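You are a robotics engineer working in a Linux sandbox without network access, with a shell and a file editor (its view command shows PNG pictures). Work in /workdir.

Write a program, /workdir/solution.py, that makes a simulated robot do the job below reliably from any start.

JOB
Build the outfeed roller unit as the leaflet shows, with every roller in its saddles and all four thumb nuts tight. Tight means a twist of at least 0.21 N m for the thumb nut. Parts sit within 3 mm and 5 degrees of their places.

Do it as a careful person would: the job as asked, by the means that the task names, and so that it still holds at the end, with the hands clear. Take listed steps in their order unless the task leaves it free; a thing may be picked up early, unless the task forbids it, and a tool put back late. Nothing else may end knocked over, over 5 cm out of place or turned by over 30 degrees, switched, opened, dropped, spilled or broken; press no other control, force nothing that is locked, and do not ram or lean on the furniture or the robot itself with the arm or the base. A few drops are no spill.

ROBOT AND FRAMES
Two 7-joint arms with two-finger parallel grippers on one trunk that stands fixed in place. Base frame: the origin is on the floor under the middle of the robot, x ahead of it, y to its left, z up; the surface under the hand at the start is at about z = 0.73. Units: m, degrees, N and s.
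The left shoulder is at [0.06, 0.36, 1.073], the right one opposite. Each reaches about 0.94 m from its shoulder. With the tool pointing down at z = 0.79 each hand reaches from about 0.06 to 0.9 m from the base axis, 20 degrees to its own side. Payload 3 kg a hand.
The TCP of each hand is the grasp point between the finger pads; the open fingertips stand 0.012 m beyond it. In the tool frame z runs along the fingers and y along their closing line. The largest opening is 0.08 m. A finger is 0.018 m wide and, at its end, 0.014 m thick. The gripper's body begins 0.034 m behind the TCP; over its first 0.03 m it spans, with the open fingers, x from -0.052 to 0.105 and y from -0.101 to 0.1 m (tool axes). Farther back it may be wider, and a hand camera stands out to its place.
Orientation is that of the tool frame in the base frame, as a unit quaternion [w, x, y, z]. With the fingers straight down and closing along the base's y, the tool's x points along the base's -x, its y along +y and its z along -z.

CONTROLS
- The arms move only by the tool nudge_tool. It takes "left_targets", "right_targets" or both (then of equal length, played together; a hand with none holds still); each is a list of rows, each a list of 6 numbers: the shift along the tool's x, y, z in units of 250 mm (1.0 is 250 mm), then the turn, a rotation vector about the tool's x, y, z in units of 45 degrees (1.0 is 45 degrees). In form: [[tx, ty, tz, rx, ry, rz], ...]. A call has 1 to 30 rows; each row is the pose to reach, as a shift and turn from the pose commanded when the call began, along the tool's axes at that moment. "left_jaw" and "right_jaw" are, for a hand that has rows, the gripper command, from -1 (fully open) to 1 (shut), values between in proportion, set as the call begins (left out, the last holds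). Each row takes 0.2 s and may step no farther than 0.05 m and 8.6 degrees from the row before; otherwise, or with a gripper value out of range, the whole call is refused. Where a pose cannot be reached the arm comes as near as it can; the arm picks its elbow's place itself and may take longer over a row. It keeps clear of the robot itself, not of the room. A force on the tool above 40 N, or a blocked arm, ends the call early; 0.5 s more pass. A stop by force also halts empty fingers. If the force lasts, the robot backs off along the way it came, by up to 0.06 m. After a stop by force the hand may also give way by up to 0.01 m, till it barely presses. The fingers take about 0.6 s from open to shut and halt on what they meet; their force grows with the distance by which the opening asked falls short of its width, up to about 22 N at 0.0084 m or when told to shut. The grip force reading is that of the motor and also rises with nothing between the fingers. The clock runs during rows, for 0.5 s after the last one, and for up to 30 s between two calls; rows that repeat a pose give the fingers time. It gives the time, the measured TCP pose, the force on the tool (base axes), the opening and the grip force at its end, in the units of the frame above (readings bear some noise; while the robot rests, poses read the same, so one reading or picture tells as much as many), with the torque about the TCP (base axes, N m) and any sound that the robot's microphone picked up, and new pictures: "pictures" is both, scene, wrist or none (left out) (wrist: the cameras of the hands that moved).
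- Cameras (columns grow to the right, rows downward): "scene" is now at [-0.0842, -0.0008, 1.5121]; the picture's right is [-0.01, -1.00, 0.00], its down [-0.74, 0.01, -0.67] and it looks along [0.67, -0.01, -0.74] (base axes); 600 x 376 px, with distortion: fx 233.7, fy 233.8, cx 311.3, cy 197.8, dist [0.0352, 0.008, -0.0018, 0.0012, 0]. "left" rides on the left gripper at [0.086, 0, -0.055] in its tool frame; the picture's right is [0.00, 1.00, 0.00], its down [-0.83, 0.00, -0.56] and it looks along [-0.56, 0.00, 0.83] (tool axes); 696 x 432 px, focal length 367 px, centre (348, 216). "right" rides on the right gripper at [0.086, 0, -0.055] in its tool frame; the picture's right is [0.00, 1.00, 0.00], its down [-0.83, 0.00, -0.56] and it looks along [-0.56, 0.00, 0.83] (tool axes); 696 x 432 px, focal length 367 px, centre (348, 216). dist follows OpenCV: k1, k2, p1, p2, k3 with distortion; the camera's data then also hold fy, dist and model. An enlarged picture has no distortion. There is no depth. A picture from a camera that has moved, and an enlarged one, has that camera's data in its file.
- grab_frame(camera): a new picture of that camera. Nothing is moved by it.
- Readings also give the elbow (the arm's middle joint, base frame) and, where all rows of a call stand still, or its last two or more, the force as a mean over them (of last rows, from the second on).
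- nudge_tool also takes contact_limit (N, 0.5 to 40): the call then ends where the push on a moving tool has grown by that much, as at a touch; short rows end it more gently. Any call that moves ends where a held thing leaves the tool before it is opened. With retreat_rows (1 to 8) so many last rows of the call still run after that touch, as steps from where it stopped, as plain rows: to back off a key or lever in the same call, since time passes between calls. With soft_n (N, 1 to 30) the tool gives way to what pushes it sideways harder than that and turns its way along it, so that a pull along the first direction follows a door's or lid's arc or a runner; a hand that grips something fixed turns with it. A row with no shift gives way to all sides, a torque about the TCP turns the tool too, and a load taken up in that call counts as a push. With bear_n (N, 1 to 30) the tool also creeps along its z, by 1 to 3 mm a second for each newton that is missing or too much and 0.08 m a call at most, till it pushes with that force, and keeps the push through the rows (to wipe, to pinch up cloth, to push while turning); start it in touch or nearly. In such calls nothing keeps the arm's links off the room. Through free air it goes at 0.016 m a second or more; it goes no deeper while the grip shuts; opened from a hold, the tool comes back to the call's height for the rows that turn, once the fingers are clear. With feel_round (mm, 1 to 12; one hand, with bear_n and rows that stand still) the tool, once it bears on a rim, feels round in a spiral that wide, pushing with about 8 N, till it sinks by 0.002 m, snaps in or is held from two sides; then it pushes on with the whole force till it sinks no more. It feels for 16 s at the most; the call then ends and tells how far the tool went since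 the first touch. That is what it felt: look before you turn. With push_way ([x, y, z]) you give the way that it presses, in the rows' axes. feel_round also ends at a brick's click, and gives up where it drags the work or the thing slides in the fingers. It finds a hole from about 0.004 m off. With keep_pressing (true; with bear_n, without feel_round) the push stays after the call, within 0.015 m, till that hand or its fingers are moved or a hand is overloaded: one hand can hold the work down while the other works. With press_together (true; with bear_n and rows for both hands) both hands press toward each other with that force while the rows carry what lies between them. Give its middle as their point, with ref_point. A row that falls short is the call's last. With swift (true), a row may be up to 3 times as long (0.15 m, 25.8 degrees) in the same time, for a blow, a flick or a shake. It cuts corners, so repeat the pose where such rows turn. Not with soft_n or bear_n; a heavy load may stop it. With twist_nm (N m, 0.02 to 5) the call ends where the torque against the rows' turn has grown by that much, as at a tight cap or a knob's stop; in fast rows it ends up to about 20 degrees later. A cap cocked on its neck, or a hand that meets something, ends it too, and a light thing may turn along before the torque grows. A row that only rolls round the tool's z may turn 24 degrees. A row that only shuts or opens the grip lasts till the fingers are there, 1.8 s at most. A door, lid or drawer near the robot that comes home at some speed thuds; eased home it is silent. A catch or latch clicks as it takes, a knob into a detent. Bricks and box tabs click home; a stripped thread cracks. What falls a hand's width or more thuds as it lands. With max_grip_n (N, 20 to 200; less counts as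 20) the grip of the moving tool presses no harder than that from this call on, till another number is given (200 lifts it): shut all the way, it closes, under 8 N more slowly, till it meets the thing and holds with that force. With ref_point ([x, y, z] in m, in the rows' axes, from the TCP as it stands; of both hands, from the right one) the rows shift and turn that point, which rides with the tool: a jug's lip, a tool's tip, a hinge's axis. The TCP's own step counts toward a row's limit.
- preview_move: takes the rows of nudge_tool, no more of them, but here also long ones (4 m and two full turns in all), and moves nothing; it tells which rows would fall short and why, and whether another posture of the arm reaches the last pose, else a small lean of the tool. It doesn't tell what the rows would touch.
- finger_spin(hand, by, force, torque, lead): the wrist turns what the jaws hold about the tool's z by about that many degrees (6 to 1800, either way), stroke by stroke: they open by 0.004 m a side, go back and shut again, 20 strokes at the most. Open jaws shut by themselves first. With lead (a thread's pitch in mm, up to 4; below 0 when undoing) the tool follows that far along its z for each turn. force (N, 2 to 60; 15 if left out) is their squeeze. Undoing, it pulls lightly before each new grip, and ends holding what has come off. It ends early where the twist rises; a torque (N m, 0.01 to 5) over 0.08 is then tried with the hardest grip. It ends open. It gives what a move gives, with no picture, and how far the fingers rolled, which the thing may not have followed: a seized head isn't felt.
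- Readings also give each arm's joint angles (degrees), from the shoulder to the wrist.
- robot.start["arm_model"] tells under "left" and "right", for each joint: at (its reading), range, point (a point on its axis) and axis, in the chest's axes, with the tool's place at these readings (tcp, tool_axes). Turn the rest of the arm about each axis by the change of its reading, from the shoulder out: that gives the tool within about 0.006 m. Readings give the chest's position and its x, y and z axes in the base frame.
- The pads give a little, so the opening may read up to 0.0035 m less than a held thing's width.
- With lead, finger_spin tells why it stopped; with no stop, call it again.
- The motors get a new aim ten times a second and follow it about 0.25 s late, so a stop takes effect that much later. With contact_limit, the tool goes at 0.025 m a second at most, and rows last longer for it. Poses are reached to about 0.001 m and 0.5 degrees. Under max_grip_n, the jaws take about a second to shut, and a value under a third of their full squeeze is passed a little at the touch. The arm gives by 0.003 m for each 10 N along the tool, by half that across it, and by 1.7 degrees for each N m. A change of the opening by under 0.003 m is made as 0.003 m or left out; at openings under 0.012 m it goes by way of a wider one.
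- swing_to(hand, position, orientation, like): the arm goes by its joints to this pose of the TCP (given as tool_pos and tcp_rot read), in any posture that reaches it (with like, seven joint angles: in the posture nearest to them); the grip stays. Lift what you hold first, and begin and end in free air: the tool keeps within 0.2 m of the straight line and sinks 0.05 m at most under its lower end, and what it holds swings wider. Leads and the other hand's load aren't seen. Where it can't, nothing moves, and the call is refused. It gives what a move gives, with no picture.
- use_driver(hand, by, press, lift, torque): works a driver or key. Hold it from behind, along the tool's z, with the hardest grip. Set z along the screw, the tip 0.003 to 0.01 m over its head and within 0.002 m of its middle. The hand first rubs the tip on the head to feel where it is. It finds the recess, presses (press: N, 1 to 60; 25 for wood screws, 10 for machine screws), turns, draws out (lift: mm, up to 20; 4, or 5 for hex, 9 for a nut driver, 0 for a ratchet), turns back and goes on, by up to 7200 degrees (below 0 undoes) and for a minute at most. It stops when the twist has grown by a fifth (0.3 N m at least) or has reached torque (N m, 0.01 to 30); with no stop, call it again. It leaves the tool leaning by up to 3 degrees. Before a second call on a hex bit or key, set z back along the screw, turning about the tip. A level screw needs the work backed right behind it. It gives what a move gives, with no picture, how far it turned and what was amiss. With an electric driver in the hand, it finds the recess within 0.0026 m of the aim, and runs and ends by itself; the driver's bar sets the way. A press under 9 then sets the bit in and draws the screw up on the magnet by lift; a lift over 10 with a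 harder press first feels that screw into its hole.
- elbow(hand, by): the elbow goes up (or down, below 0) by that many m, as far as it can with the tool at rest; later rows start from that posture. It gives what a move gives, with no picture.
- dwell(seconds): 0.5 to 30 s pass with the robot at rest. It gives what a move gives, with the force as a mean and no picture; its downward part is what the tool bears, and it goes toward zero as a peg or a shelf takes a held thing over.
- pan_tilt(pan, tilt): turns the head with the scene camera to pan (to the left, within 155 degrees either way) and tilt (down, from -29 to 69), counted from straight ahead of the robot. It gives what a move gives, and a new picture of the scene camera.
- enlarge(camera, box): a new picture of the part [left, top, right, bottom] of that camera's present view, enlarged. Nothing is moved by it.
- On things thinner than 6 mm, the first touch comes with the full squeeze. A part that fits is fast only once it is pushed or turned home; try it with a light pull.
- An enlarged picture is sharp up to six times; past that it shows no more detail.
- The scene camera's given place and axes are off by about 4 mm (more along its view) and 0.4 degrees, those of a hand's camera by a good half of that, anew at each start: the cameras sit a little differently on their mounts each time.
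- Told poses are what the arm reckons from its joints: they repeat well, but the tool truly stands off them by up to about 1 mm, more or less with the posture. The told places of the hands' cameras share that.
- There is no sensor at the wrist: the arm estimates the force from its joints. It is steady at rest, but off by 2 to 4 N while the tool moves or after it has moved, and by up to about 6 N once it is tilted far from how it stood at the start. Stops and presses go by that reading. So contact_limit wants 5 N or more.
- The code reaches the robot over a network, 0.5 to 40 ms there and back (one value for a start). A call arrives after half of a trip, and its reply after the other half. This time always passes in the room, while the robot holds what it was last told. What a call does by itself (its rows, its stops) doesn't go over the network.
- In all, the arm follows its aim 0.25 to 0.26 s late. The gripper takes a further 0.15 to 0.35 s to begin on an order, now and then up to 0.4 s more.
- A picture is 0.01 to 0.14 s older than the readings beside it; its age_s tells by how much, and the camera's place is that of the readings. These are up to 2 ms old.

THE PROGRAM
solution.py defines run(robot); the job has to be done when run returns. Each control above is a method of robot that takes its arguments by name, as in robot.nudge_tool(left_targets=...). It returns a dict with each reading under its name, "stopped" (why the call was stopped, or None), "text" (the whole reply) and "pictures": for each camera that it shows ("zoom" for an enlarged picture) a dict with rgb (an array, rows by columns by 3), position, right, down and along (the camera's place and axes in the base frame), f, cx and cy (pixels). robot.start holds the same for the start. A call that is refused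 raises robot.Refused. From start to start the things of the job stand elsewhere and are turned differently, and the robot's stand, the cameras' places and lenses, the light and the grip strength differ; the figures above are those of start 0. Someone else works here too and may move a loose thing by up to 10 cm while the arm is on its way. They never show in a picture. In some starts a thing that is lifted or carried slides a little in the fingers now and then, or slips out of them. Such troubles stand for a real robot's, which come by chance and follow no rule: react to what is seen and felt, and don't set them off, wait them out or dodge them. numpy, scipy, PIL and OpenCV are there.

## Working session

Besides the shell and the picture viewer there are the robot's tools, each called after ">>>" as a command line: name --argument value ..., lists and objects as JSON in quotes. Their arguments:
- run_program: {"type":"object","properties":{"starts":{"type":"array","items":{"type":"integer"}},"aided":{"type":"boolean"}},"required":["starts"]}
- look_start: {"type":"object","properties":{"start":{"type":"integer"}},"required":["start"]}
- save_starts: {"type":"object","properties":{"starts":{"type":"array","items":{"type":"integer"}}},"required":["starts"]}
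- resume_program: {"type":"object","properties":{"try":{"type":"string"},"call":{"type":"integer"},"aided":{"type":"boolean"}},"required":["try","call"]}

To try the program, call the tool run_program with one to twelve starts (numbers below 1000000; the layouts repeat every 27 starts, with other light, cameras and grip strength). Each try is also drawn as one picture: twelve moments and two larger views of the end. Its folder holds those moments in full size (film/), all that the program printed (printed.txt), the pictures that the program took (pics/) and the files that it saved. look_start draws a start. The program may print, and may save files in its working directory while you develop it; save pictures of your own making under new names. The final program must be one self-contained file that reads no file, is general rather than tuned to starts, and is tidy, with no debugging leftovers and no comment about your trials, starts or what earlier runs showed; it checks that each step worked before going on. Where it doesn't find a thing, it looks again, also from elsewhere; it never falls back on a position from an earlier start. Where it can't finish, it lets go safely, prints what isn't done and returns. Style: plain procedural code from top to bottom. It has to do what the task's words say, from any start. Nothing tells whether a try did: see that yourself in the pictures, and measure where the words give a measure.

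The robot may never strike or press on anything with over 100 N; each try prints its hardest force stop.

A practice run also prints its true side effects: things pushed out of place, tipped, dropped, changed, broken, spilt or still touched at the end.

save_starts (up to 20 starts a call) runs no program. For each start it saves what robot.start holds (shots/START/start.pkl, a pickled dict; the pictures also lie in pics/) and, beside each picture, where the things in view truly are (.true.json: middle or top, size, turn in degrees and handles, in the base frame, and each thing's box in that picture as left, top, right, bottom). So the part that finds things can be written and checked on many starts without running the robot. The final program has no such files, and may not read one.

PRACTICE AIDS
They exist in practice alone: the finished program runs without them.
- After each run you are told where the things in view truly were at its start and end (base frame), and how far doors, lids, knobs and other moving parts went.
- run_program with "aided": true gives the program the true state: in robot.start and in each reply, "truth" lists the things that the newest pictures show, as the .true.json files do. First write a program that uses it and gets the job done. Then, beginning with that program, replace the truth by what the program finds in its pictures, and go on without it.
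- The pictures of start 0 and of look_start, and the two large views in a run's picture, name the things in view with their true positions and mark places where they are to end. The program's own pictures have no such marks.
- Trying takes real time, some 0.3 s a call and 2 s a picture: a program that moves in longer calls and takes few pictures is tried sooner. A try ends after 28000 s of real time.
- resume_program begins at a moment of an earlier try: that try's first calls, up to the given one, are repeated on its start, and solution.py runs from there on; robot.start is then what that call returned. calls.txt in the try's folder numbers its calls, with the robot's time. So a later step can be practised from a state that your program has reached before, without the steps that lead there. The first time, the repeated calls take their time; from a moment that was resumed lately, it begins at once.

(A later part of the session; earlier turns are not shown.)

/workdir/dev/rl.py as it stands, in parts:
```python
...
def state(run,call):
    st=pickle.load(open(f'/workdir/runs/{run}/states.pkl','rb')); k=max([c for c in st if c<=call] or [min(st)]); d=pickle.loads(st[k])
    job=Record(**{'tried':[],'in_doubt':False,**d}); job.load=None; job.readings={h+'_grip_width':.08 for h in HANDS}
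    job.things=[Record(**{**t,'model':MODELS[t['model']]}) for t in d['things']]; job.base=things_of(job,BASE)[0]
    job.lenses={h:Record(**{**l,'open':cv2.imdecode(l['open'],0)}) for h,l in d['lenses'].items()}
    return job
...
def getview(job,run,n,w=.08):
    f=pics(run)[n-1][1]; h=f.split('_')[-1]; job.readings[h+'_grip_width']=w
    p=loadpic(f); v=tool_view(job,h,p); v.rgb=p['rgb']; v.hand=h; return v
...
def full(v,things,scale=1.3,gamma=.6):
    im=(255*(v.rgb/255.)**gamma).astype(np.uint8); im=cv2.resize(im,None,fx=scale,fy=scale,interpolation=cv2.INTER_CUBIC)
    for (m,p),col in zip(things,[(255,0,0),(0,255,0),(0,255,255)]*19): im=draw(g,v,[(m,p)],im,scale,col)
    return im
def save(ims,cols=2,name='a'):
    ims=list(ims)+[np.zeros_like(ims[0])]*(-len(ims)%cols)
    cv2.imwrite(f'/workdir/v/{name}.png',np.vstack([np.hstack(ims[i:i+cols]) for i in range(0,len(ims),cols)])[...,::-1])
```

View /workdir/v/a.png

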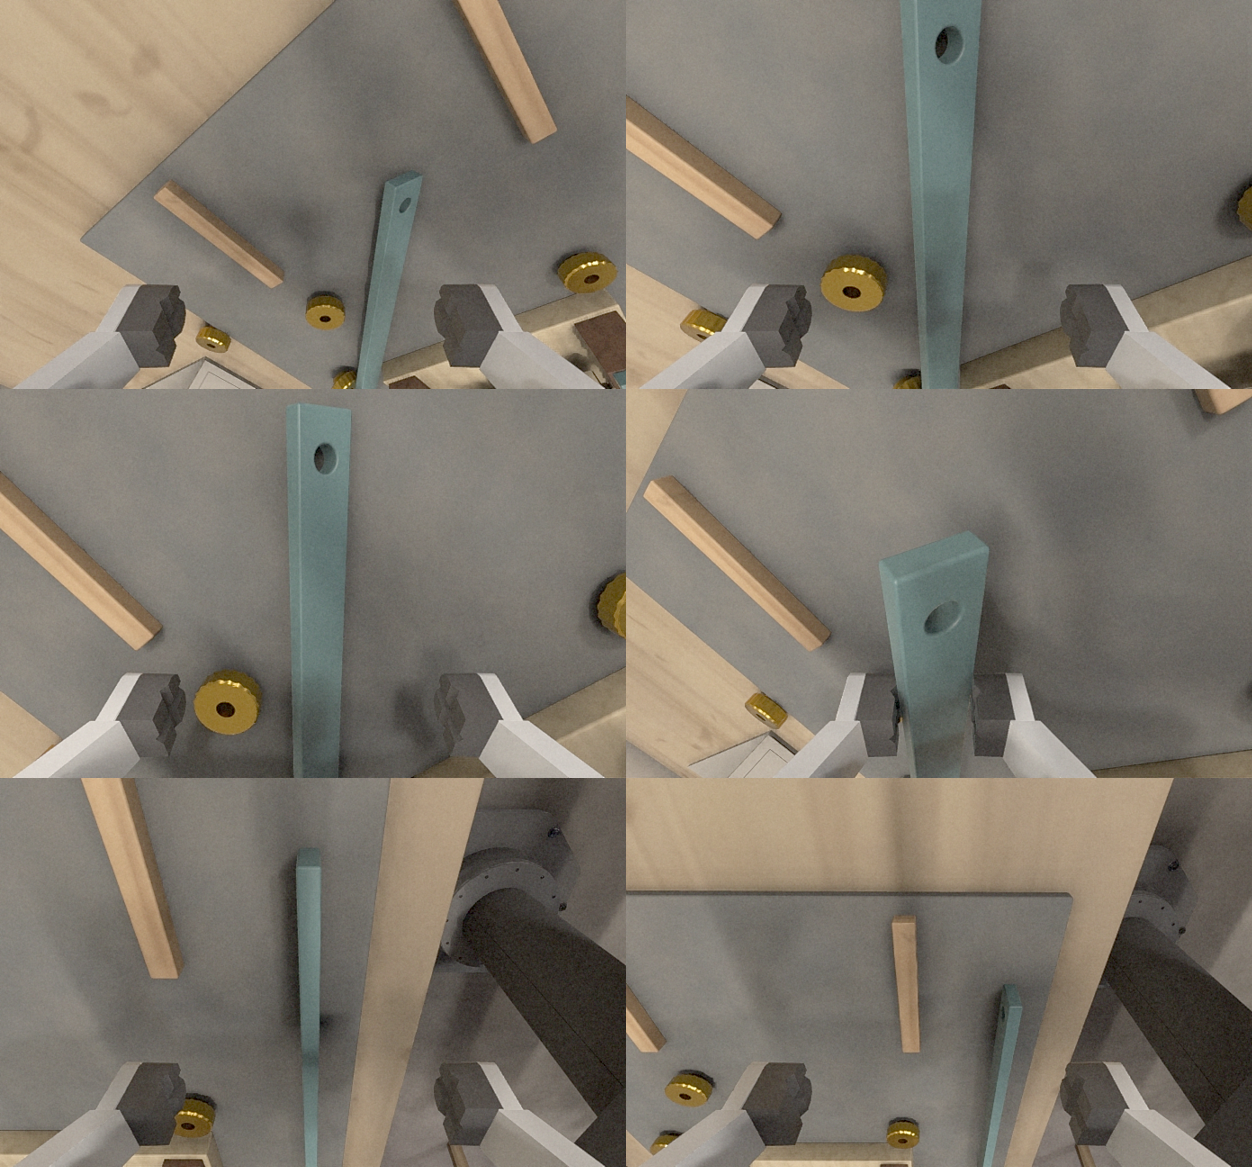

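```bash
cd /workdir; python3 dev/brief.py 046_start203 | tail -16 | cut -c1-200; awk '/c9[6-9][0-9] |c10[0-9][0-9] /' runs/046_start200/printed.txt | cut -c1-200 | head -60; sed -n 1,186p src/d_edges.py
```

```text
c709 nut#2 (615,14,764) LOST:p243 notake:p243 +nut searched
c743 nut (614,14,764) notake:p251
c747 nut#1 (614,15,765) notake:p253
c755 nut#2 (614,14,764) LOST:p255 notake:p255 +nut searched
c777 nut (614,14,764) LOST:p262 notake:p262 +nut searched
c811 nut (615,14,764) LOST:p270 notake:p270 +nut searched
c841 nut (614,14,764) notake:p278
c845 nut#1 (615,14,764) LOST:p280 notake:p280 +nut searched
c875 nut (614,15,764) notake:p288
c883 nut#1 (615,14,764) LOST:p290 notake:p290 +nut searched
c915 nut (614,14,764) l c34.7 w29+25 l0 noseat noins:p299 down
c1045 nut#1 (522,230,746) r c2.3 w29+25 l0 PUT DROP [160 31 133] SOUND ['heard: thud'] noins:p328 down +nut searched
c1084 nut (583,114,750) u0.7 r c12.0 w29+25 l22 noseat noins:p337 down
c1157 nut#1 (499,246,745) r c2.3 w29+25 l0 sp1030 S2 sp1100 S2 sp63 S2 S2
The roller unit is built and its thumb nuts are tight.
END real 3173
[1550 c960 p356]  found True seat None sup 0.82 moved [-2.3  0.3  1. ] 
[1550 c960 p356]  grip left c2.3 w29+25 lean 0 held [ 0. -0. 10.]
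[1555 c962 p356]    move left True err [-0.3  0.2 -0.2] [-0.2  0.2 -0.1] goal [ 560 -171  755] lean 0 [44.8, 57.3, 2.5, 77.6, -2.6, 45.2, -80.7]
[1557 c964 p356]  take True
[1557 c965 p357]   load True w29.0 sup 0.68 d [ 0.  -0.   0.1] [ 0.   0.5 -0. ]
[1561 c967 p357] PUT DROP [-41 -17 133]
[1565 c970 p357]  insert False
[1565 c970 p357]  set_down None
[1599 c994 p363]  added thumb nut [645  -4 764] 0.60 
[1599 c994 p363]  search_near None
[1599 c994 p363] == thumb nut try 0 at [645  -4 764] up [ 0.  0. -1.] real 2245
[1599 c994 p363]  grip None
[1599 c994 p363] == thumb nut try 1 at [645  -4 764] up [ 0.  0. -1.] real 2253
[1599 c994 p363]  grip None
[1599 c994 p363] == thumb nut try 2 at [645  -4 764] up [ 0.  0. -1.] real 2260
[1599 c994 p363]  grip None
[1599 c994 p363] == thumb nut try 0 at [ 452 -352  738] up [0.1 0.2 1. ] real 2267
[1641 c1002 p365]  found True seat None sup 0.73 moved [ 0.2 -1.1  1.4] 
[1641 c1002 p365]  grip right c2.6 w29+25 lean 9 held [ 0. -0. 10.]
[1645 c1004 p365]    move right True err [-1.6 -0.7 -0.9] [-0.2 -0.1  0.1] goal [ 452 -354  749] lean 9 [9.0, 23.0, -2.1, 148.9, 58.6, 11.5, -139.2]
[1648 c1006 p365]  take True
[1648 c1007 p366]   load True w27.8 sup 0.60 d [0.3 0.  0.3] [ 0.  -0.2 -0. ]
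[1652 c1011 p367]   load True w27.8 sup 0.63 d [-0.  0. -0.] [-0.  0. -0.]
[1652 c1011 p367]   unit True [-0.2  0.3  0.3] [-0.01, -0.0, 0.01]
[1654 c1013 p368]   load True w27.8 sup 0.62 d [ 0. -0. -0.] [-0. -0.  0.]
[1654 c1013 p368]   unit True [-0.  -0.3  0.3] [-0.0, -0.0, -0.01]
[1656 c1015 p368]    move right True err [-0.6 -0.1  1.8] [-0.2 -0.1  0.1] goal [543 -68 822] lean 0 [32.1, 25.8, -0.9, 124.0, -0.2, 30.4, -58.4]
[1656 c1015 p368]    pushed [0.5 1.1 0.3]
[1656 c1016 p369]   load True w27.7 sup 0.57 d [ 0. -0.  0.] [0. 0. 0.]
[1656 c1016 p369]  insert True
[1656 c1017 p369]    spin 1090.0 7
[1723 c1017 p369]    joints [32.1, 25.8, -0.9, 124.0, -0.2, 30.4, -58.4] [55.2, 28.9, -23.0, 122.8, 19.9, 32.2, 118.8]
[1728 c1023 p371]   unit True [ 0.3 -0.8 -0.2] [0.01, 0.01, 0.04]
[1728 c1023 p371]  found True seat 1 sup 0.80 moved [-0.3 -1.2 -1.4] 
[1737 c1026 p371]    move right True err [-0.5 -0.1 -0.4] [-0.1 -0.1 -0.1] goal [543 -69 819] lean 0 [29.8, 26.3, 1.2, 124.1, -1.4, 29.5, -87.9]
[1737 c1027 p371]    spin 1137.0 8
[1812 c1027 p371]    joints [29.8, 26.3, 1.2, 124.1, -1.4, 29.5, -87.9] [48.5, 28.0, -16.6, 123.6, 15.5, 30.4, 90.1]
[1816 c1032 p373]   unit True [-0.9  0.4  0.6] [-0.01, -0.0, -0.09]
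[1816 c1032 p373]  found True seat 1 sup 0.81 moved [ 0.8 -0.7 -4.5] 
[1825 c1035 p373]    move right True err [-0.   0.5 -0. ] [ 0.4 -0.1 -0.1] goal [542 -69 815] lean 0 [29.3, 26.8, 1.6, 124.1, -0.9, 28.9, -88.4]
[1825 c1036 p373]    spin 771.0 6
[1884 c1036 p373]    joints [29.3, 26.8, 1.6, 124.1, -0.9, 28.9, -88.4] [77.0, 37.9, -45.2, 120.6, 43.6, 40.3, 118.5]
[1888 c1041 p375]   unit True [-0.4 -0.7 -0.3] [0.02, 0.0, -0.3]
[1888 c1041 p375]  found True seat 1 sup 0.83 moved [-0.9  1.3  1.4] 
[1897 c1044 p375]    move right True err [0.2 0.6 0.1] [-0.1  0.1  0.1] goal [541 -68 816] lean 0 [30.3, 26.6, 0.9, 124.1, -1.0, 29.4, -88.1]
[1897 c1045 p375]    STOP finger_spin the twist at the wrist rose to the torque asked for
[1897 c1045 p375]    spin 18.0 2
[1911 c1045 p375]    joints [30.3, 26.6, 0.9, 124.1, -1.0, 29.4, -88.1] [33.8, 26.6, -2.4, 124.2, 2.4, 29.2, -68.4]
[1914 c1050 p377]   unit True [-0.3  0.2 -0.1] [-0.02, -0.0, -0.08]
[1914 c1050 p377]  found True seat 1 sup 0.69 moved [ 0.7 -0.8  0.9] 
[1918 c1052 p377]    move right True err [0.4 0.5 0.1] [ 0.1 -0.1 -0. ] goal [541 -68 817] lean 0 [29.3, 26.5, 1.8, 124.2, -1.8, 29.3, -87.5]
[1927 c1060 p377]    fast True [27.8, 28.6, 28.5, 28.2, 28.8, 27.7] [-0.14, 0.23, 0.03, 0.47, -0.04, 0.03] -9.3
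[1931 c1065 p379]   unit True [-0.5 -0.   0.2] [-0.0, 0.0, 0.08]
[1931 c1065 p379]  found True seat 1 sup 0.70 moved [ 0.8  1.  -2.3] 
[1931 c1065 p379]  tighten None
[1931 c1065 p379] == thumb nut try 3 at [645  -4 765] up [ 0.  0. -1.] real 2650
[1931 c1065 p379]  grip None
[1931 c1065 p379]  dragplan right c0.0 off [ 0.   0.  19.6] way [-50.   0.   0.]
[1940 c1070 p381]  found False seat None sup 0.42 moved [0. 0. 0.] 
[1940 c1070 p381]  take False (look)


# ---------------------------------------------------------------- fitting shapes to pictures

def camera_pose(picture):
    axes = np.array([picture["right"], picture["down"], picture["along"]]).T
    return frame(picture["position"], Rotation.from_matrix(axes).as_matrix())


def logarithm(image):
    """In the logarithm of a picture, what lies in shadow keeps its contrast."""
    return np.log(image + np.float32(15))


def make_view(picture, correction=np.eye(4)):
    """A picture, also in ever halved sizes, with its camera's pose and a mask of where it may be used."""
    pose = camera_pose(picture) @ correction
    levels = [np.ascontiguousarray(picture["rgb"], np.uint8)]
    for _ in range(4):
        levels.append(np.uint8(np.round(np.exp(cv2.pyrDown(logarithm(levels[-1]))) - 15)))
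    return Record(levels=levels, pose=pose, eye=pose[:3, 3], focal=picture["f"],
                  centre=np.array([picture["cx"], picture["cy"]]) - 0.5, open=np.ones(levels[0].shape[:2], np.uint8))


def masked_view(view, bodies):
    """The view without what these convex bodies, given by their corners, cover."""
    mask = view.open.copy()
    for corners in bodies:
        cv2.fillConvexPoly(mask, cv2.convexHull(project(view, corners)[0].astype(np.int32)), 0)
    return Record(**{**vars(view), "open": mask})


def moved_view(view, change):
    pose = change @ view.pose
    return Record(**{**vars(view), "pose": pose, "eye": pose[:3, 3]})


def project(view, points):
    """Pixels and depths of points."""
    local = (points - view.eye) @ view.pose[:3, :3]
    depth = np.maximum(local[..., 2], 0.005)
    return local[..., :2] / depth[..., None] * view.focal + view.centre, depth


def in_sight(view, pixels):
    height, width = view.open.shape
    inside = np.all((pixels > 3) & (pixels < (width - 4, height - 4)), axis=-1)
    columns, rows = np.where(inside[..., None], pixels, 0).astype(int).T
    return inside & (view.open[rows, columns].T > 0)


def hidden(solids, points, eye):
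    """Tells which points lie behind the solids, seen from the eye."""
    behind = np.zeros(np.broadcast_shapes(points.shape, eye.shape)[:-1], bool)
    starts, rays = (np.swapaxes(vectors, -1, -2).astype(np.float32) for vectors in (points, eye - points))
    for solid in solids:
        normals = solid.normals.astype(np.float32)
        room = (solid.offsets - 0.4 * MM).astype(np.float32)[:, None] - normals @ starts
        rate = normals @ rays + 1e-12
        meet = room / rate
        behind |= np.where(rate < 0, meet, 0).max(-2).clip(0) < np.where(rate > 0, meet, 1).min(-2)
    return behind


def visible_edges(model, poses, eye):
    """Edge points and directions of a shape at several poses, and which of them face the eye."""
    local_eye = apply(inverse(poses), eye[None])
    points = [np.broadcast_to(model.points, (len(poses),) + model.points.shape)]
    tangents = [model.tangents]
    for solid in (solid for solid in model.solids if solid.radius):
        away = local_eye - solid.start
        away = away - (away @ solid.axis)[..., None] * solid.axis
        ratio = np.minimum(solid.radius / np.linalg.norm(away, axis=-1, keepdims=True), 1)
        count = max(2, round(np.linalg.norm(solid.end - solid.start) / model.spacing))
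        spine = solid.start + np.outer((np.arange(count) + 0.5) / count, solid.end - solid.start)
        for side in (-1, 1):
            out = unit(away) * ratio + side * np.cross(solid.axis, unit(away)) * np.sqrt(1 - ratio ** 2)
            points.append(spine + solid.radius * out)
            tangents.append(np.tile(solid.axis, (count, 1)))
    points, tangents = np.concatenate(points, axis=1), np.concatenate(tangents)
    world, along = apply(poses, points), tangents @ np.swapaxes(poses[:, :3, :3], 1, 2)
    across_view = np.linalg.norm(np.cross(along, unit(world - eye)), axis=-1) > 0.25
    return world, along, across_view & ~hidden(model.solids, points, local_eye)


def match_edges(view, model, pose, reach, screens=()):
    """Looks to both sides of each edge point for the picture's edge. Gives the points, the normals of the
    planes in which they are seen, how far they lie off these planes, the edges' strengths (0 to 1), and which
    of them run along the shape."""
    points, tangents, seen = (a[0] for a in visible_edges(model, pose[None], view.eye))
    seen &= in_sight(view, project(view, points)[0])
    for other in screens:
        back = inverse(other.pose)
        seen &= ~hidden(other.model.solids, apply(back, points), apply(back, view.eye[None]))
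    points, tangents = points[seen], tangents[seen]
    if not len(points):
        return points, points, np.zeros(0), np.zeros(0), np.zeros(0, bool)
    pixels, depth = project(view, points)
    ahead = project(view, points + tangents * MM)[0] - pixels
    along = unit(ahead)
    across = along[:, ::-1] * (-1, 1)
    step = np.maximum(reach * view.focal / depth / 7, 0.7)
    stride = np.maximum(np.linalg.norm(ahead, axis=1) * min(model.spacing / MM, 3) / 6, 0.7)
    level = int(np.clip(np.log2(np.median(step) * 1.2), 0, 4))
    offsets = np.arange(-9, 10)
    spots = (pixels[:, None, None] + (across * step[:, None])[:, None, None] * offsets[:, None, None]
             + (along * stride[:, None])[:, None, None] * np.arange(-2, 3)[:, None]) / 2 ** level
    strips = cv2.remap(view.levels[level], spots.reshape(len(points), -1, 2).astype(np.float32), None,
                       cv2.INTER_LINEAR, borderMode=cv2.BORDER_REPLICATE).reshape(len(points), 19, 5, 3)
    slopes = logarithm(strips[:, 2:]) - logarithm(strips[:, :-2])
    clean = np.maximum(np.linalg.norm(slopes.mean(2), axis=-1) - 0.7 * np.linalg.norm(slopes.std(2), axis=-1), 0)
    light = strips.mean(2)
    contrast = np.linalg.norm(light[:, 2:] - light[:, :-2], axis=-1)
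    before, middle, after = contrast[:, :-2], contrast[:, 1:-1], contrast[:, 2:]
    peaks = (middle >= before) & (middle > after)
    strength = peaks * clean[:, 1:-1] / (clean[:, 1:-1] + 0.08)
    where = offsets[2:-2] + np.clip((after - before) / (2 * (2 * middle - before - after) + 1e-9), -0.5, 0.5)
    misses = where * (step * depth / view.focal)[:, None]
    wide = np.maximum(reach, 2 * depth / view.focal)[:, None]
    best = np.arange(len(points)), np.argmax(strength * clean[:, 1:-1] ** 0.25 * np.exp(-(misses / wide) ** 2), axis=1)
    found = pixels + across * (where[best] * step)[:, None]
    rays = np.c_[(found - view.centre) / view.focal, np.ones(len(found))] @ view.pose[:3, :3].T
    normals = unit(np.cross(rays, tangents))
    lengthwise = abs(tangents @ pose[:3, 0]) > 0.9
    return points, normals, np.sum(normals * (points - view.eye), axis=1), strength[best], lengthwise


def gather_edges(views, model, pose, reach, screens=()):
    return [np.concatenate(a) for a in zip(*(match_edges(view, model, pose, reach, screens) for view in views))]


def fit(views, model, pose, reaches=(3, 2, 1.2, 0.8), trust=(20, 20, 20, 30, 30, 30), prior=None, screens=(),
        pivot=(0, 0, 0)):
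    """Moves a shape till its edges lie on those of the pictures. Reaches are in mm; trust is how far (mm at the pivot,
    then degrees, in the base's axes) the pose is expected to be from the prior. Neighbouring edge points err alike, so
    a view counts as a dozen of them at most."""
    prior = pose if prior is None else prior
    stiffness = 1 / np.r_[np.multiply(trust[:3], MM), np.radians(trust[3:])] ** 2
    for reach in np.multiply(reaches, MM):
        points, normals, misses, strength, _ = gather_edges(views, model, pose, reach, screens)
        middle, expected = ((either @ frame(pivot))[:3, 3] for either in (pose, prior))
        slopes = np.c_[normals, np.cross(points - middle, normals)]
        drift = np.r_[middle - expected, Rotation.from_matrix(pose[:3, :3] @ prior[:3, :3].T).as_rotvec()]
        worth = strength ** 2 / max(np.sum(strength ** 2) / (12 * len(views)), 1) / (0.5 * reach) ** 2
        change = np.zeros(6)
        for tolerance in np.array([1, 0.6, 0.4, 0.35]) * reach:
            weights = worth / (1 + ((misses + slopes @ change) / tolerance) ** 2) ** 2
            change = -np.linalg.solve(slopes.T * weights @ slopes + np.diag(stiffness),
                                      slopes.T @ (weights * misses) + stiffness * drift)
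        pose = frame(middle + change[:3], rotation_by(change[3:])) @ shifted(pose, -middle)
    return pose


def agreement(misses, strength, tolerance):
    return strength * np.exp(-0.5 * (misses / tolerance) ** 2)


def judged(views, model, pose, screens=(), tolerance=0.6 * MM):
    """A shape at a pose as a find, with the number of its edge points in view and how well the pictures support them,
    from 0 to 1. Of a long one, the ends weigh as much as the sides."""
    _, _, misses, strength, lengthwise = gather_edges(views, model, pose, 1.5 * tolerance, screens)
    agreed = agreement(misses, strength, tolerance)
    if model.size[0] < 0.1:
        support = agreed.sum() / max(len(agreed), 15)
    else:
        support = np.sqrt(np.prod([agreed[group].sum() / max(group.sum(), 6) for group in (lengthwise, ~lengthwise)]))
    return Record(model=model, pose=pose, support=support, edges=len(agreed), seat=None, tries=0, tight=False)


def shows(view, part, screens):
    """Tells whether one view bears a part out: a long one along its sides, a small one by edges of all directions."""
    _, normals, misses, strength, lengthwise = match_edges(view, part.model, part.pose, 0.9 * MM, screens)
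    weights = lengthwise[:, None] if part.model.outline else (normals @ view.pose[:3, :3] @ spokes(Z, 12).T) ** 4
    return np.min(agreement(misses, strength, 0.6 * MM) @ weights / (weights.sum(0) + 2)) > 0.39


def fits(views, model, starts, screens=(), tolerance=0.6 * MM, **how):
    """Fits a shape from several starts, and gives the fits as things. Screens are things that may hide it."""
    points = apply(starts[0], model.points[::4])
    screens = [other for other in screens if inside(other.model, apply(inverse(other.pose), points), 0.025).any()]
    poses = [fit(views, model, start, screens=screens, **how) for start in starts]
    return [judged(views, model, pose, screens, tolerance) for pose in poses]


def best_fit(*what, **how):
    return max(fits(*what, **how), key=lambda find: find.support)
```

```bash
cd /workdir && cat > dev/k2.py <<'EOF'
from rl import *
ims=[]
for run,c,ns in (('046_start200',1065,(380,381,388,389)),('046_start203',700,(234,235,242,243))):
    job=state(run,c)
    for n in ns:
        v=getview(job,run,n); ims.append(full(v,[],.7))
save(ims,2)
EOF
./py dev/k2.py
```

```text
(no output)
```

View /workdir/v/a.png

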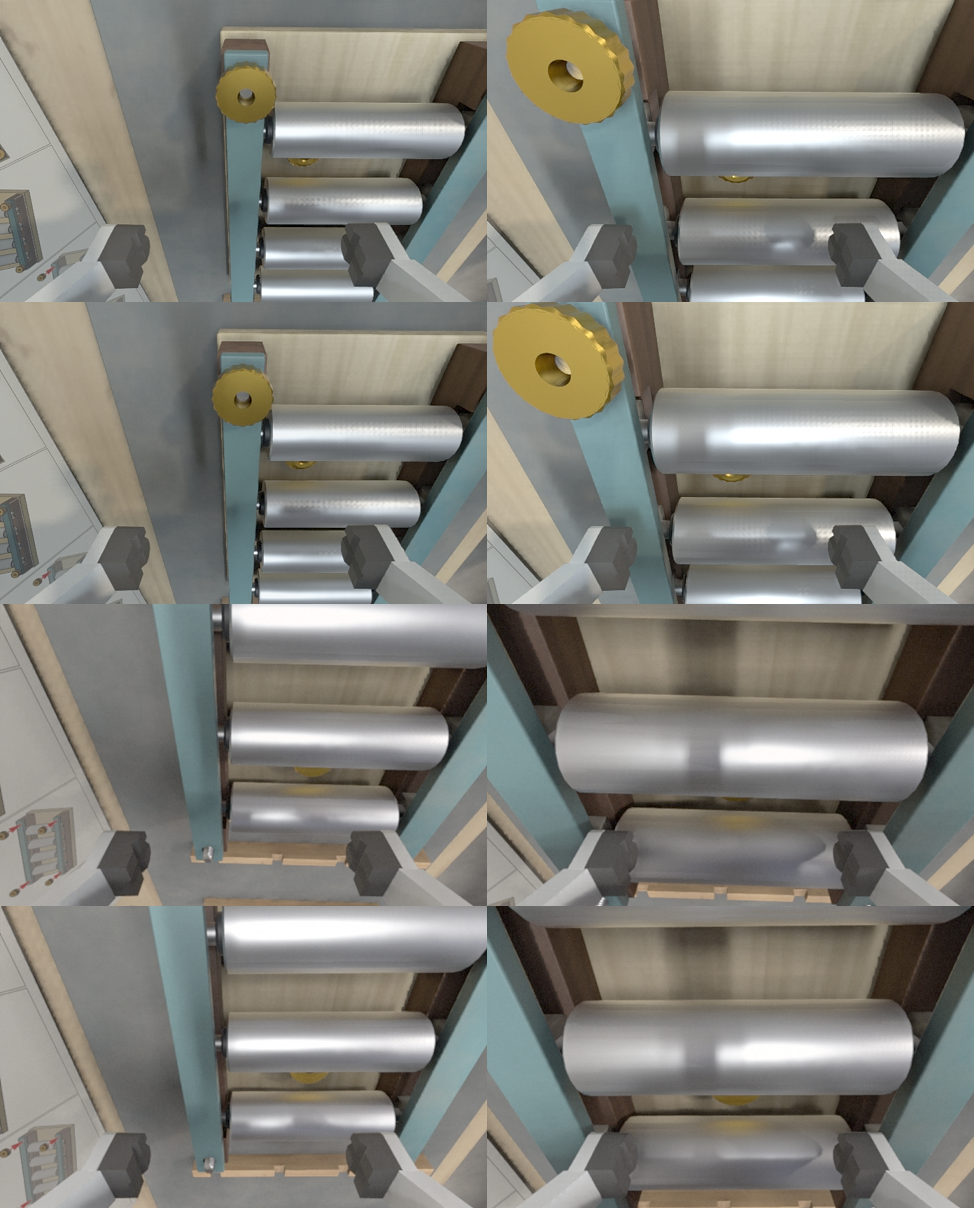

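```bash
cd /workdir && cp -r src dev/src_046 && cat dev/regress.py dev/t_survey.py dev/respot.py dev/ed.py | head -120; sed -n 1,92p src/a_geometry.py | grep -nE "^def |^[A-Z]" ; grep -n "def levelled" -A8 src/a_geometry.py; grep -n "def squared" -A8 src/a_geometry.py; cat dev/trace.py | head -90
```

```text
from rl import *
out={}
g['spot']=lambda *a:None
for run in sys.argv[2:]:
  for kind,vs,ts,truth,k,h in loadlog(run):
    if kind=='again':
        T=logthings(ts); part=T[k]; V=[logview(run,p) for p in vs]
        job=Record(things=T,base=[t for t in T if t.model is BASE][0],floor=[t for t in T if t.model is MAT][0].pose[2,3]-.009)
        r=find_again(job,V,part)
        tr=[t for t in truth if part.model.name.split()[-1] in t['name'] and np.linalg.norm(part.pose[:3,3]-t['centre'])<.015]
        out[run,vs[-1]['n']]=(part.model.name,r,part.seat,part.pose,tr)
pickle.dump(out,open(sys.argv[1],'wb'))
import sys; sys.path.insert(0,'/workdir/dev')
from d10 import *
np.set_printoptions(precision=3,suppress=True,linewidth=200)
for s in map(int,sys.argv[1:]):
    job,V,d=data(s); t0=time.time()
    g['look_over']=lambda *a:V; g['park']=lambda *a:None
    job.robot=Record(pan_tilt=lambda **k:dict(pictures=dict(scene=d['scene'])),enlarge=lambda **k:dict(pictures=dict(zoom=d['scene'])))
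    mid=overview(job); t1=time.time()
    survey(job,mid); print('start',s,'%.0f+%.0fs'%(t1-t0,time.time()-t1),'floor %.4f'%job.floor,end=' ')
    for m in (LEAFLET,):
        for t in things_of(job,m): print(m.name[:4],'%.2f'%t.support,np.round((t.pose-job.base.pose)[:3,3]*1e3).astype(int),end=' ')
    for m in (BASE,)+PARTS:
        T=[t for t in d['truth'] if m.name.split()[-1] in t['name']]
        print(m.name[:3],*['%.0f'%(100*getattr(t,'support',0))+('' if len(T)<m.count or min(np.linalg.norm(t.pose[:3,3]-u['centre']) for u in T)<.005 else '!') for t in things_of(job,m)],'' if len(things_of(job,m))==m.count else 'MISSING',end='| ')
    print(flush=True)
    pickle.dump(([(t.model.name,t.pose,getattr(t,'support',0)) for t in job.things],job.floor),open(f'/workdir/dev/job{s}.pkl','wb'))
from rl import *
import time
def respot(run,call,ns,model,drop,verbose=True):
    job=state(run,call); job.things=[t for t in job.things if not (t.model is model and np.linalg.norm(t.pose[:3,3]*1e3-drop)<5)]
    V=[getview(job,run,n) for n in ns]
    known = bodies_of(thing for thing in job.things if thing.seat is None and thing.model not in (BASE, MAT))
    rest=[masked_view(v,known) for v in V]
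    for i,seed in enumerate(tint_seeds(rest,model,relief(job),.08)[:14]):
        f=identify(V,model,seed,job.things)
        if f and f.support>.44:
            S=seeing(V,model,f.pose,4); settle(job,f)
            def spy(view,p,scr):
                _,n,m,s,L=match_edges(view,p.model,p.pose,.9*MM,scr); W=L[:,None] if p.model.outline else (n@view.pose[:3,:3]@spokes(Z,12).T)**4
                return round(float(np.min(agreement(m,s,.6*MM)@W/(W.sum(0)+2))),2)
            print(i,mm(seed[:3,3]).astype(int),mm(f.pose[:3,3]).astype(int),'up %.1f sup %.2f'%(f.pose[2,2],f.support),[spy(v,f,job.things) for v in S],is_possible(job,f))
if __name__=='__main__':
    respot('023_start27',747,range(247,253),NUT,(568,-314,741)); print()
    for c,n,d in((221,97,None),):
        pass
    import re
    L=open('/workdir/runs/023_start36/printed.txt').read()
    for m in list(re.finditer(r'\[\d+ c(\d+) p(\d+)\] +added saddle \[ *(-?\d+) +(-?\d+) +(\d+)\] ([\d.]+)',L))[:12]:
        c,p=int(m[1]),int(m[2]); print('--',m[0][:70])
        st=pickle.load(open('/workdir/runs/023_start36/states.pkl','rb')); k=min(x for x in st if x>=c)
        respot('023_start36',k,(p-1,p),SADDLE,tuple(map(int,m.groups()[2:5])))
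def sub(f,old,new):
    f='/workdir/src/'+f.removesuffix('.py')+'.py' if '/' not in f else f
    s=open(f).read(); assert old in s,(f,old[:60]); open(f,'w').write(s.replace(old,new))
def span(f,a,b,new):
    f='/workdir/src/'+f.removesuffix('.py')+'.py' if '/' not in f else f
    s=open(f).read(); i=s.index(a); j=s.index(b,i) if b else len(s); open(f,'w').write(s[:i]+new+s[j:])
3:The parts are found by fitting their known shapes to the edges in the hand cameras' pictures. Each one is measured again
13:MM = 0.001
14:X, Y, Z = np.eye(3)
26:def unit(vector):
30:def rotation_by(vector):
35:def turn(axis, degrees):
39:def arc(cosine):
43:def angle_of(rotation):
47:def frame(place=(0, 0, 0), rotation=np.eye(3)):
54:def inverse(pose):
59:def apply(pose, points):
63:def shifted(pose, shift):
67:def raised(pose, height):
71:def distance(first, second):
75:def levelled(pose):
79:def squared(pose):
85:def grid(*axes):
89:def in_batches(function, *arrays):
75:def levelled(pose):
76-    return frame(pose[:3, 3], turn(Z, np.degrees(np.arctan2(pose[1, 0], pose[0, 0]))))
77-
78-
79-def squared(pose):
80-    """The pose turned a little, so that the axis which is nearest to upright stands so."""
81-    axis = pose[:3, np.argmax(abs(pose[2, :3]))]
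82-    return frame(pose[:3, 3], rotation_by(np.cross(axis, Z) * np.sign(axis[2])) @ pose[:3, :3])
83-
79:def squared(pose):
80-    """The pose turned a little, so that the axis which is nearest to upright stands so."""
81-    axis = pose[:3, np.argmax(abs(pose[2, :3]))]
82-    return frame(pose[:3, 3], rotation_by(np.cross(axis, Z) * np.sign(axis[2])) @ pose[:3, :3])
83-
84-
85-def grid(*axes):
86-    return np.array(list(itertools.product(*axes)), float)
87-


import pickle, time, traceback
np.set_printoptions(precision=1, suppress=True, linewidth=200)
S = Record(calls=0, pics=3, job=None, truth=[], states={}, t0=time.time())
MODELS = {m.name: m for m in (*PARTS, BASE, MAT, RACK, STICKS, LEAFLET)}
def support(*a): return judged(*a).support
def say(*a): print('[%d c%d p%d]' % (S.job.readings['t'] if S.job else 0, S.calls, S.pics), *a, flush=True)
class Proxy:
    def __init__(s, r): s.r = r; s.start = r.start; s.Refused = r.Refused
    def __getattr__(s, n):
        f = getattr(s.r, n)
        def call(**k):
            try: r = f(**k)
            except s.Refused as e:
                say('   REFUSED', n, str(e)[:60], np.round(k.get('position', 0), 2), np.round(k.get('like', 0)), S.job.readings[k.get('hand', 'left') + '_joint angles']); raise
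            S.calls += 1; S.pics += len(r.get('pictures') or {})
            if r.get('pictures') and r.get('truth'): S.truth = r['truth']
            if k.get('feel_round'): say('   felt', mm([v for q, v in r.items() if 'first touch' in q]), (r['stopped'] or '')[28:70])
            elif r.get('stopped'): say('   STOP', n, r['stopped'][:150])
            if 'sound' in r['text'].lower() or 'thud' in r['text']: say('   SOUND', [l for l in r['text'].splitlines() if 'sound' in l.lower() or 'thud' in l])
            if n == 'finger_spin': say('   spin', r.get('fingers rolled'), r.get('strokes'))
            return r
        return call
def wrap(name, after=None, before=None):
    f = globals()[name]
    def w(*a, **k):
        c = before(*a, **k) if before else None
        r = f(*a, **k)
        if after: after(r, c, *a, **k)
        return r
    globals()[name] = w
def mm(v): return np.round(np.asarray(v) * 1e3, 1)
def rv(R): return np.round(Rotation.from_matrix(R).as_rotvec(degrees=True), 1)
def terr(part):
    T = [t for t in S.truth if part.model.name.split()[-1] in t['name']]
    if not T: return ''
    e = min((part.pose[:3, 3] - t['centre'] for t in T), key=np.linalg.norm)
    return 'terr %s' % mm(e) if np.linalg.norm(e) < .03 else 'terr -'
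def pack(job):
    d = {k: v for k, v in vars(job).items() if k not in ('robot', 'things', 'base', 'shots', 'lenses', 'readings', 'load')}
    d['things'] = [{**vars(t), 'model': t.model.name} for t in job.things]
    d['lenses'] = {h: {**vars(l), 'levels': None, 'open': cv2.imencode('.png', l.open)[1]} for h, l in job.lenses.items()}
    return pickle.dumps(d)
def unpack(robot, blob):
    d = pickle.loads(blob)
    job = Record(**d); job.robot = robot; job.readings = dict(robot.start); job.load = None; job.shots = {h: [] for h in HANDS}
    job.things = [Record(**{**t, 'model': MODELS[t['model']]}) for t in d['things']]; job.base = things_of(job, BASE)[0]
    job.lenses = {h: Record(**{**l, 'open': cv2.imdecode(l['open'], 0)}) for h, l in d['lenses'].items()}
    return job
def b_fit(job, part):
    S.states[S.calls] = pack(job)
    say('==', part.model.name, 'try', part.tries, 'at', mm(part.pose[:3, 3]).astype(int), 'up', part.pose[2, :3].round(1), 'real %.0f' % (time.time() - S.t0))
wrap('fit_part', before=b_fit)
wrap('park', before=lambda job, h: setattr(S, 'job', job))
wrap('plan_grip', lambda p, c, job, part, hands: (p is None or len(hands) == 1) and say(' grip', None if p is None else '%s c%.1f w%.0f+%.0f lean %.0f held %s' % (p.hand, p.cost, p.width * 1e3, (p.opening - p.width) * 1e3, lean_of(p.pose), mm(p.held[:3, 3]))))
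wrap('find_again', lambda r, c, job, v, part, *a: say(' found', r, 'seat', part.seat, 'sup %.2f' % support(v, part.model, part.pose, others_than(job, part)), 'moved', mm((part.pose - c)[:3, 3]), terr(part)), lambda job, v, part, *a: part.pose)
wrap('look_closely', lambda r, c, job, *a: r or say(' take False (look)'))
wrap('plan_seat', lambda r, c, job, h: r is None and say('  noseat', mm(job.load.held[:3, 3]), rv(job.load.held[:3, :3])))
wrap('measure_load', lambda r, c, job, h, v: say('  load', r, 'w%.1f' % (opening(job, h) * 1e3), 'sup %.2f' % support([in_tool_frame(v)], job.load.model, job.load.held, (), .3 * MM), 'd', mm((job.load.held - c)[:3, 3]), rv(job.load.held[:3, :3] @ c[:3, :3].T)), lambda job, h, v: job.load.held)
wrap('measure_unit', lambda r, c, job, v: say('  unit', r, mm((job.base.pose - c)[:3, 3]), np.round(Rotation.from_matrix(job.base.pose[:3, :3] @ c[:3, :3].T).as_rotvec(degrees=True), 2).tolist()), lambda job, v: job.base.pose)
def a_move(r, c, job, h, *g, **k):
    p = tool_pose(job, h); e = mm((p - g[-1])[:3, 3])
    if not r or (k.get('contact_limit') and 0 < e[2] + 1 < 99) or abs(e).max() > 2.5 or angle_of(p[:3, :3].T @ g[-1][:3, :3]) > 1: say('   move', h, r, 'err', e, rv(p[:3, :3] @ g[-1][:3, :3].T), 'goal', mm(g[-1][:3, 3]).astype(int), 'lean %.0f' % lean_of(g[-1]), job.readings[h + '_joint angles'])
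wrap('move', a_move)
for n in ('insert', 'take', 'set_down', 'tighten', 'search', 'search_near'): wrap(n, lambda r, c, job, *a, n=n: say(' ' + n, r))
wrap('survey', lambda r, c, job, *a: say('survey', r, [(m.name[:3], [int(100 * getattr(t, 'support', 0)) for t in things_of(job, m)]) for m in MODELS.values()]))
wrap('add_part', lambda r, c, job, v, f, l: c < len(job.things) and S.states and say(' added', f.model.name, mm(f.pose[:3, 3]).astype(int), '%.2f' % f.support, terr(f)), lambda job, v, f, l: len(job.things))
S.log = []
def tag(v, c, job, h): v.n = S.pics
wrap('snap', tag)
def pv(v): return {**vars(v), 'levels': None, 'open': cv2.imencode('.png', v.open)[1]}
def pt(ts): return [{**vars(t), 'model': t.model.name} for t in ts]
wrap('measure_unit', before=lambda job, vs: S.log.append(('unit', [pv(v) for v in vs], pt(job.things), S.truth, job.load and job.load.model.name, job.hand)))
wrap('measure_load', before=lambda job, h, v: S.log.append(('load', [pv(v)], pt(job.things), S.truth, pt([job.load])[0], h)))
wrap('find_again', before=lambda job, vs, part, *a: S.log.append(('again', [pv(v) for v in vs], pt(job.things), S.truth, job.things.index(part), job.hand)))
RESUME = None
STOP_AT = None
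plain_fit_all = fit_all
def fit_all(job, model): return model.name != STOP_AT and plain_fit_all(job, model)
plain_run = run
def run(robot):
    robot = Proxy(robot)
    if RESUME:
        import base64
        S.calls = RESUME[0]; S.job = unpack(robot, base64.b64decode(RESUME[1]))
        globals().update(new_job=lambda r: S.job, overview=lambda job: None, calibrate=lambda *a: None)
        real = survey
        def first(job, *a):
            globals()['survey'] = real
```

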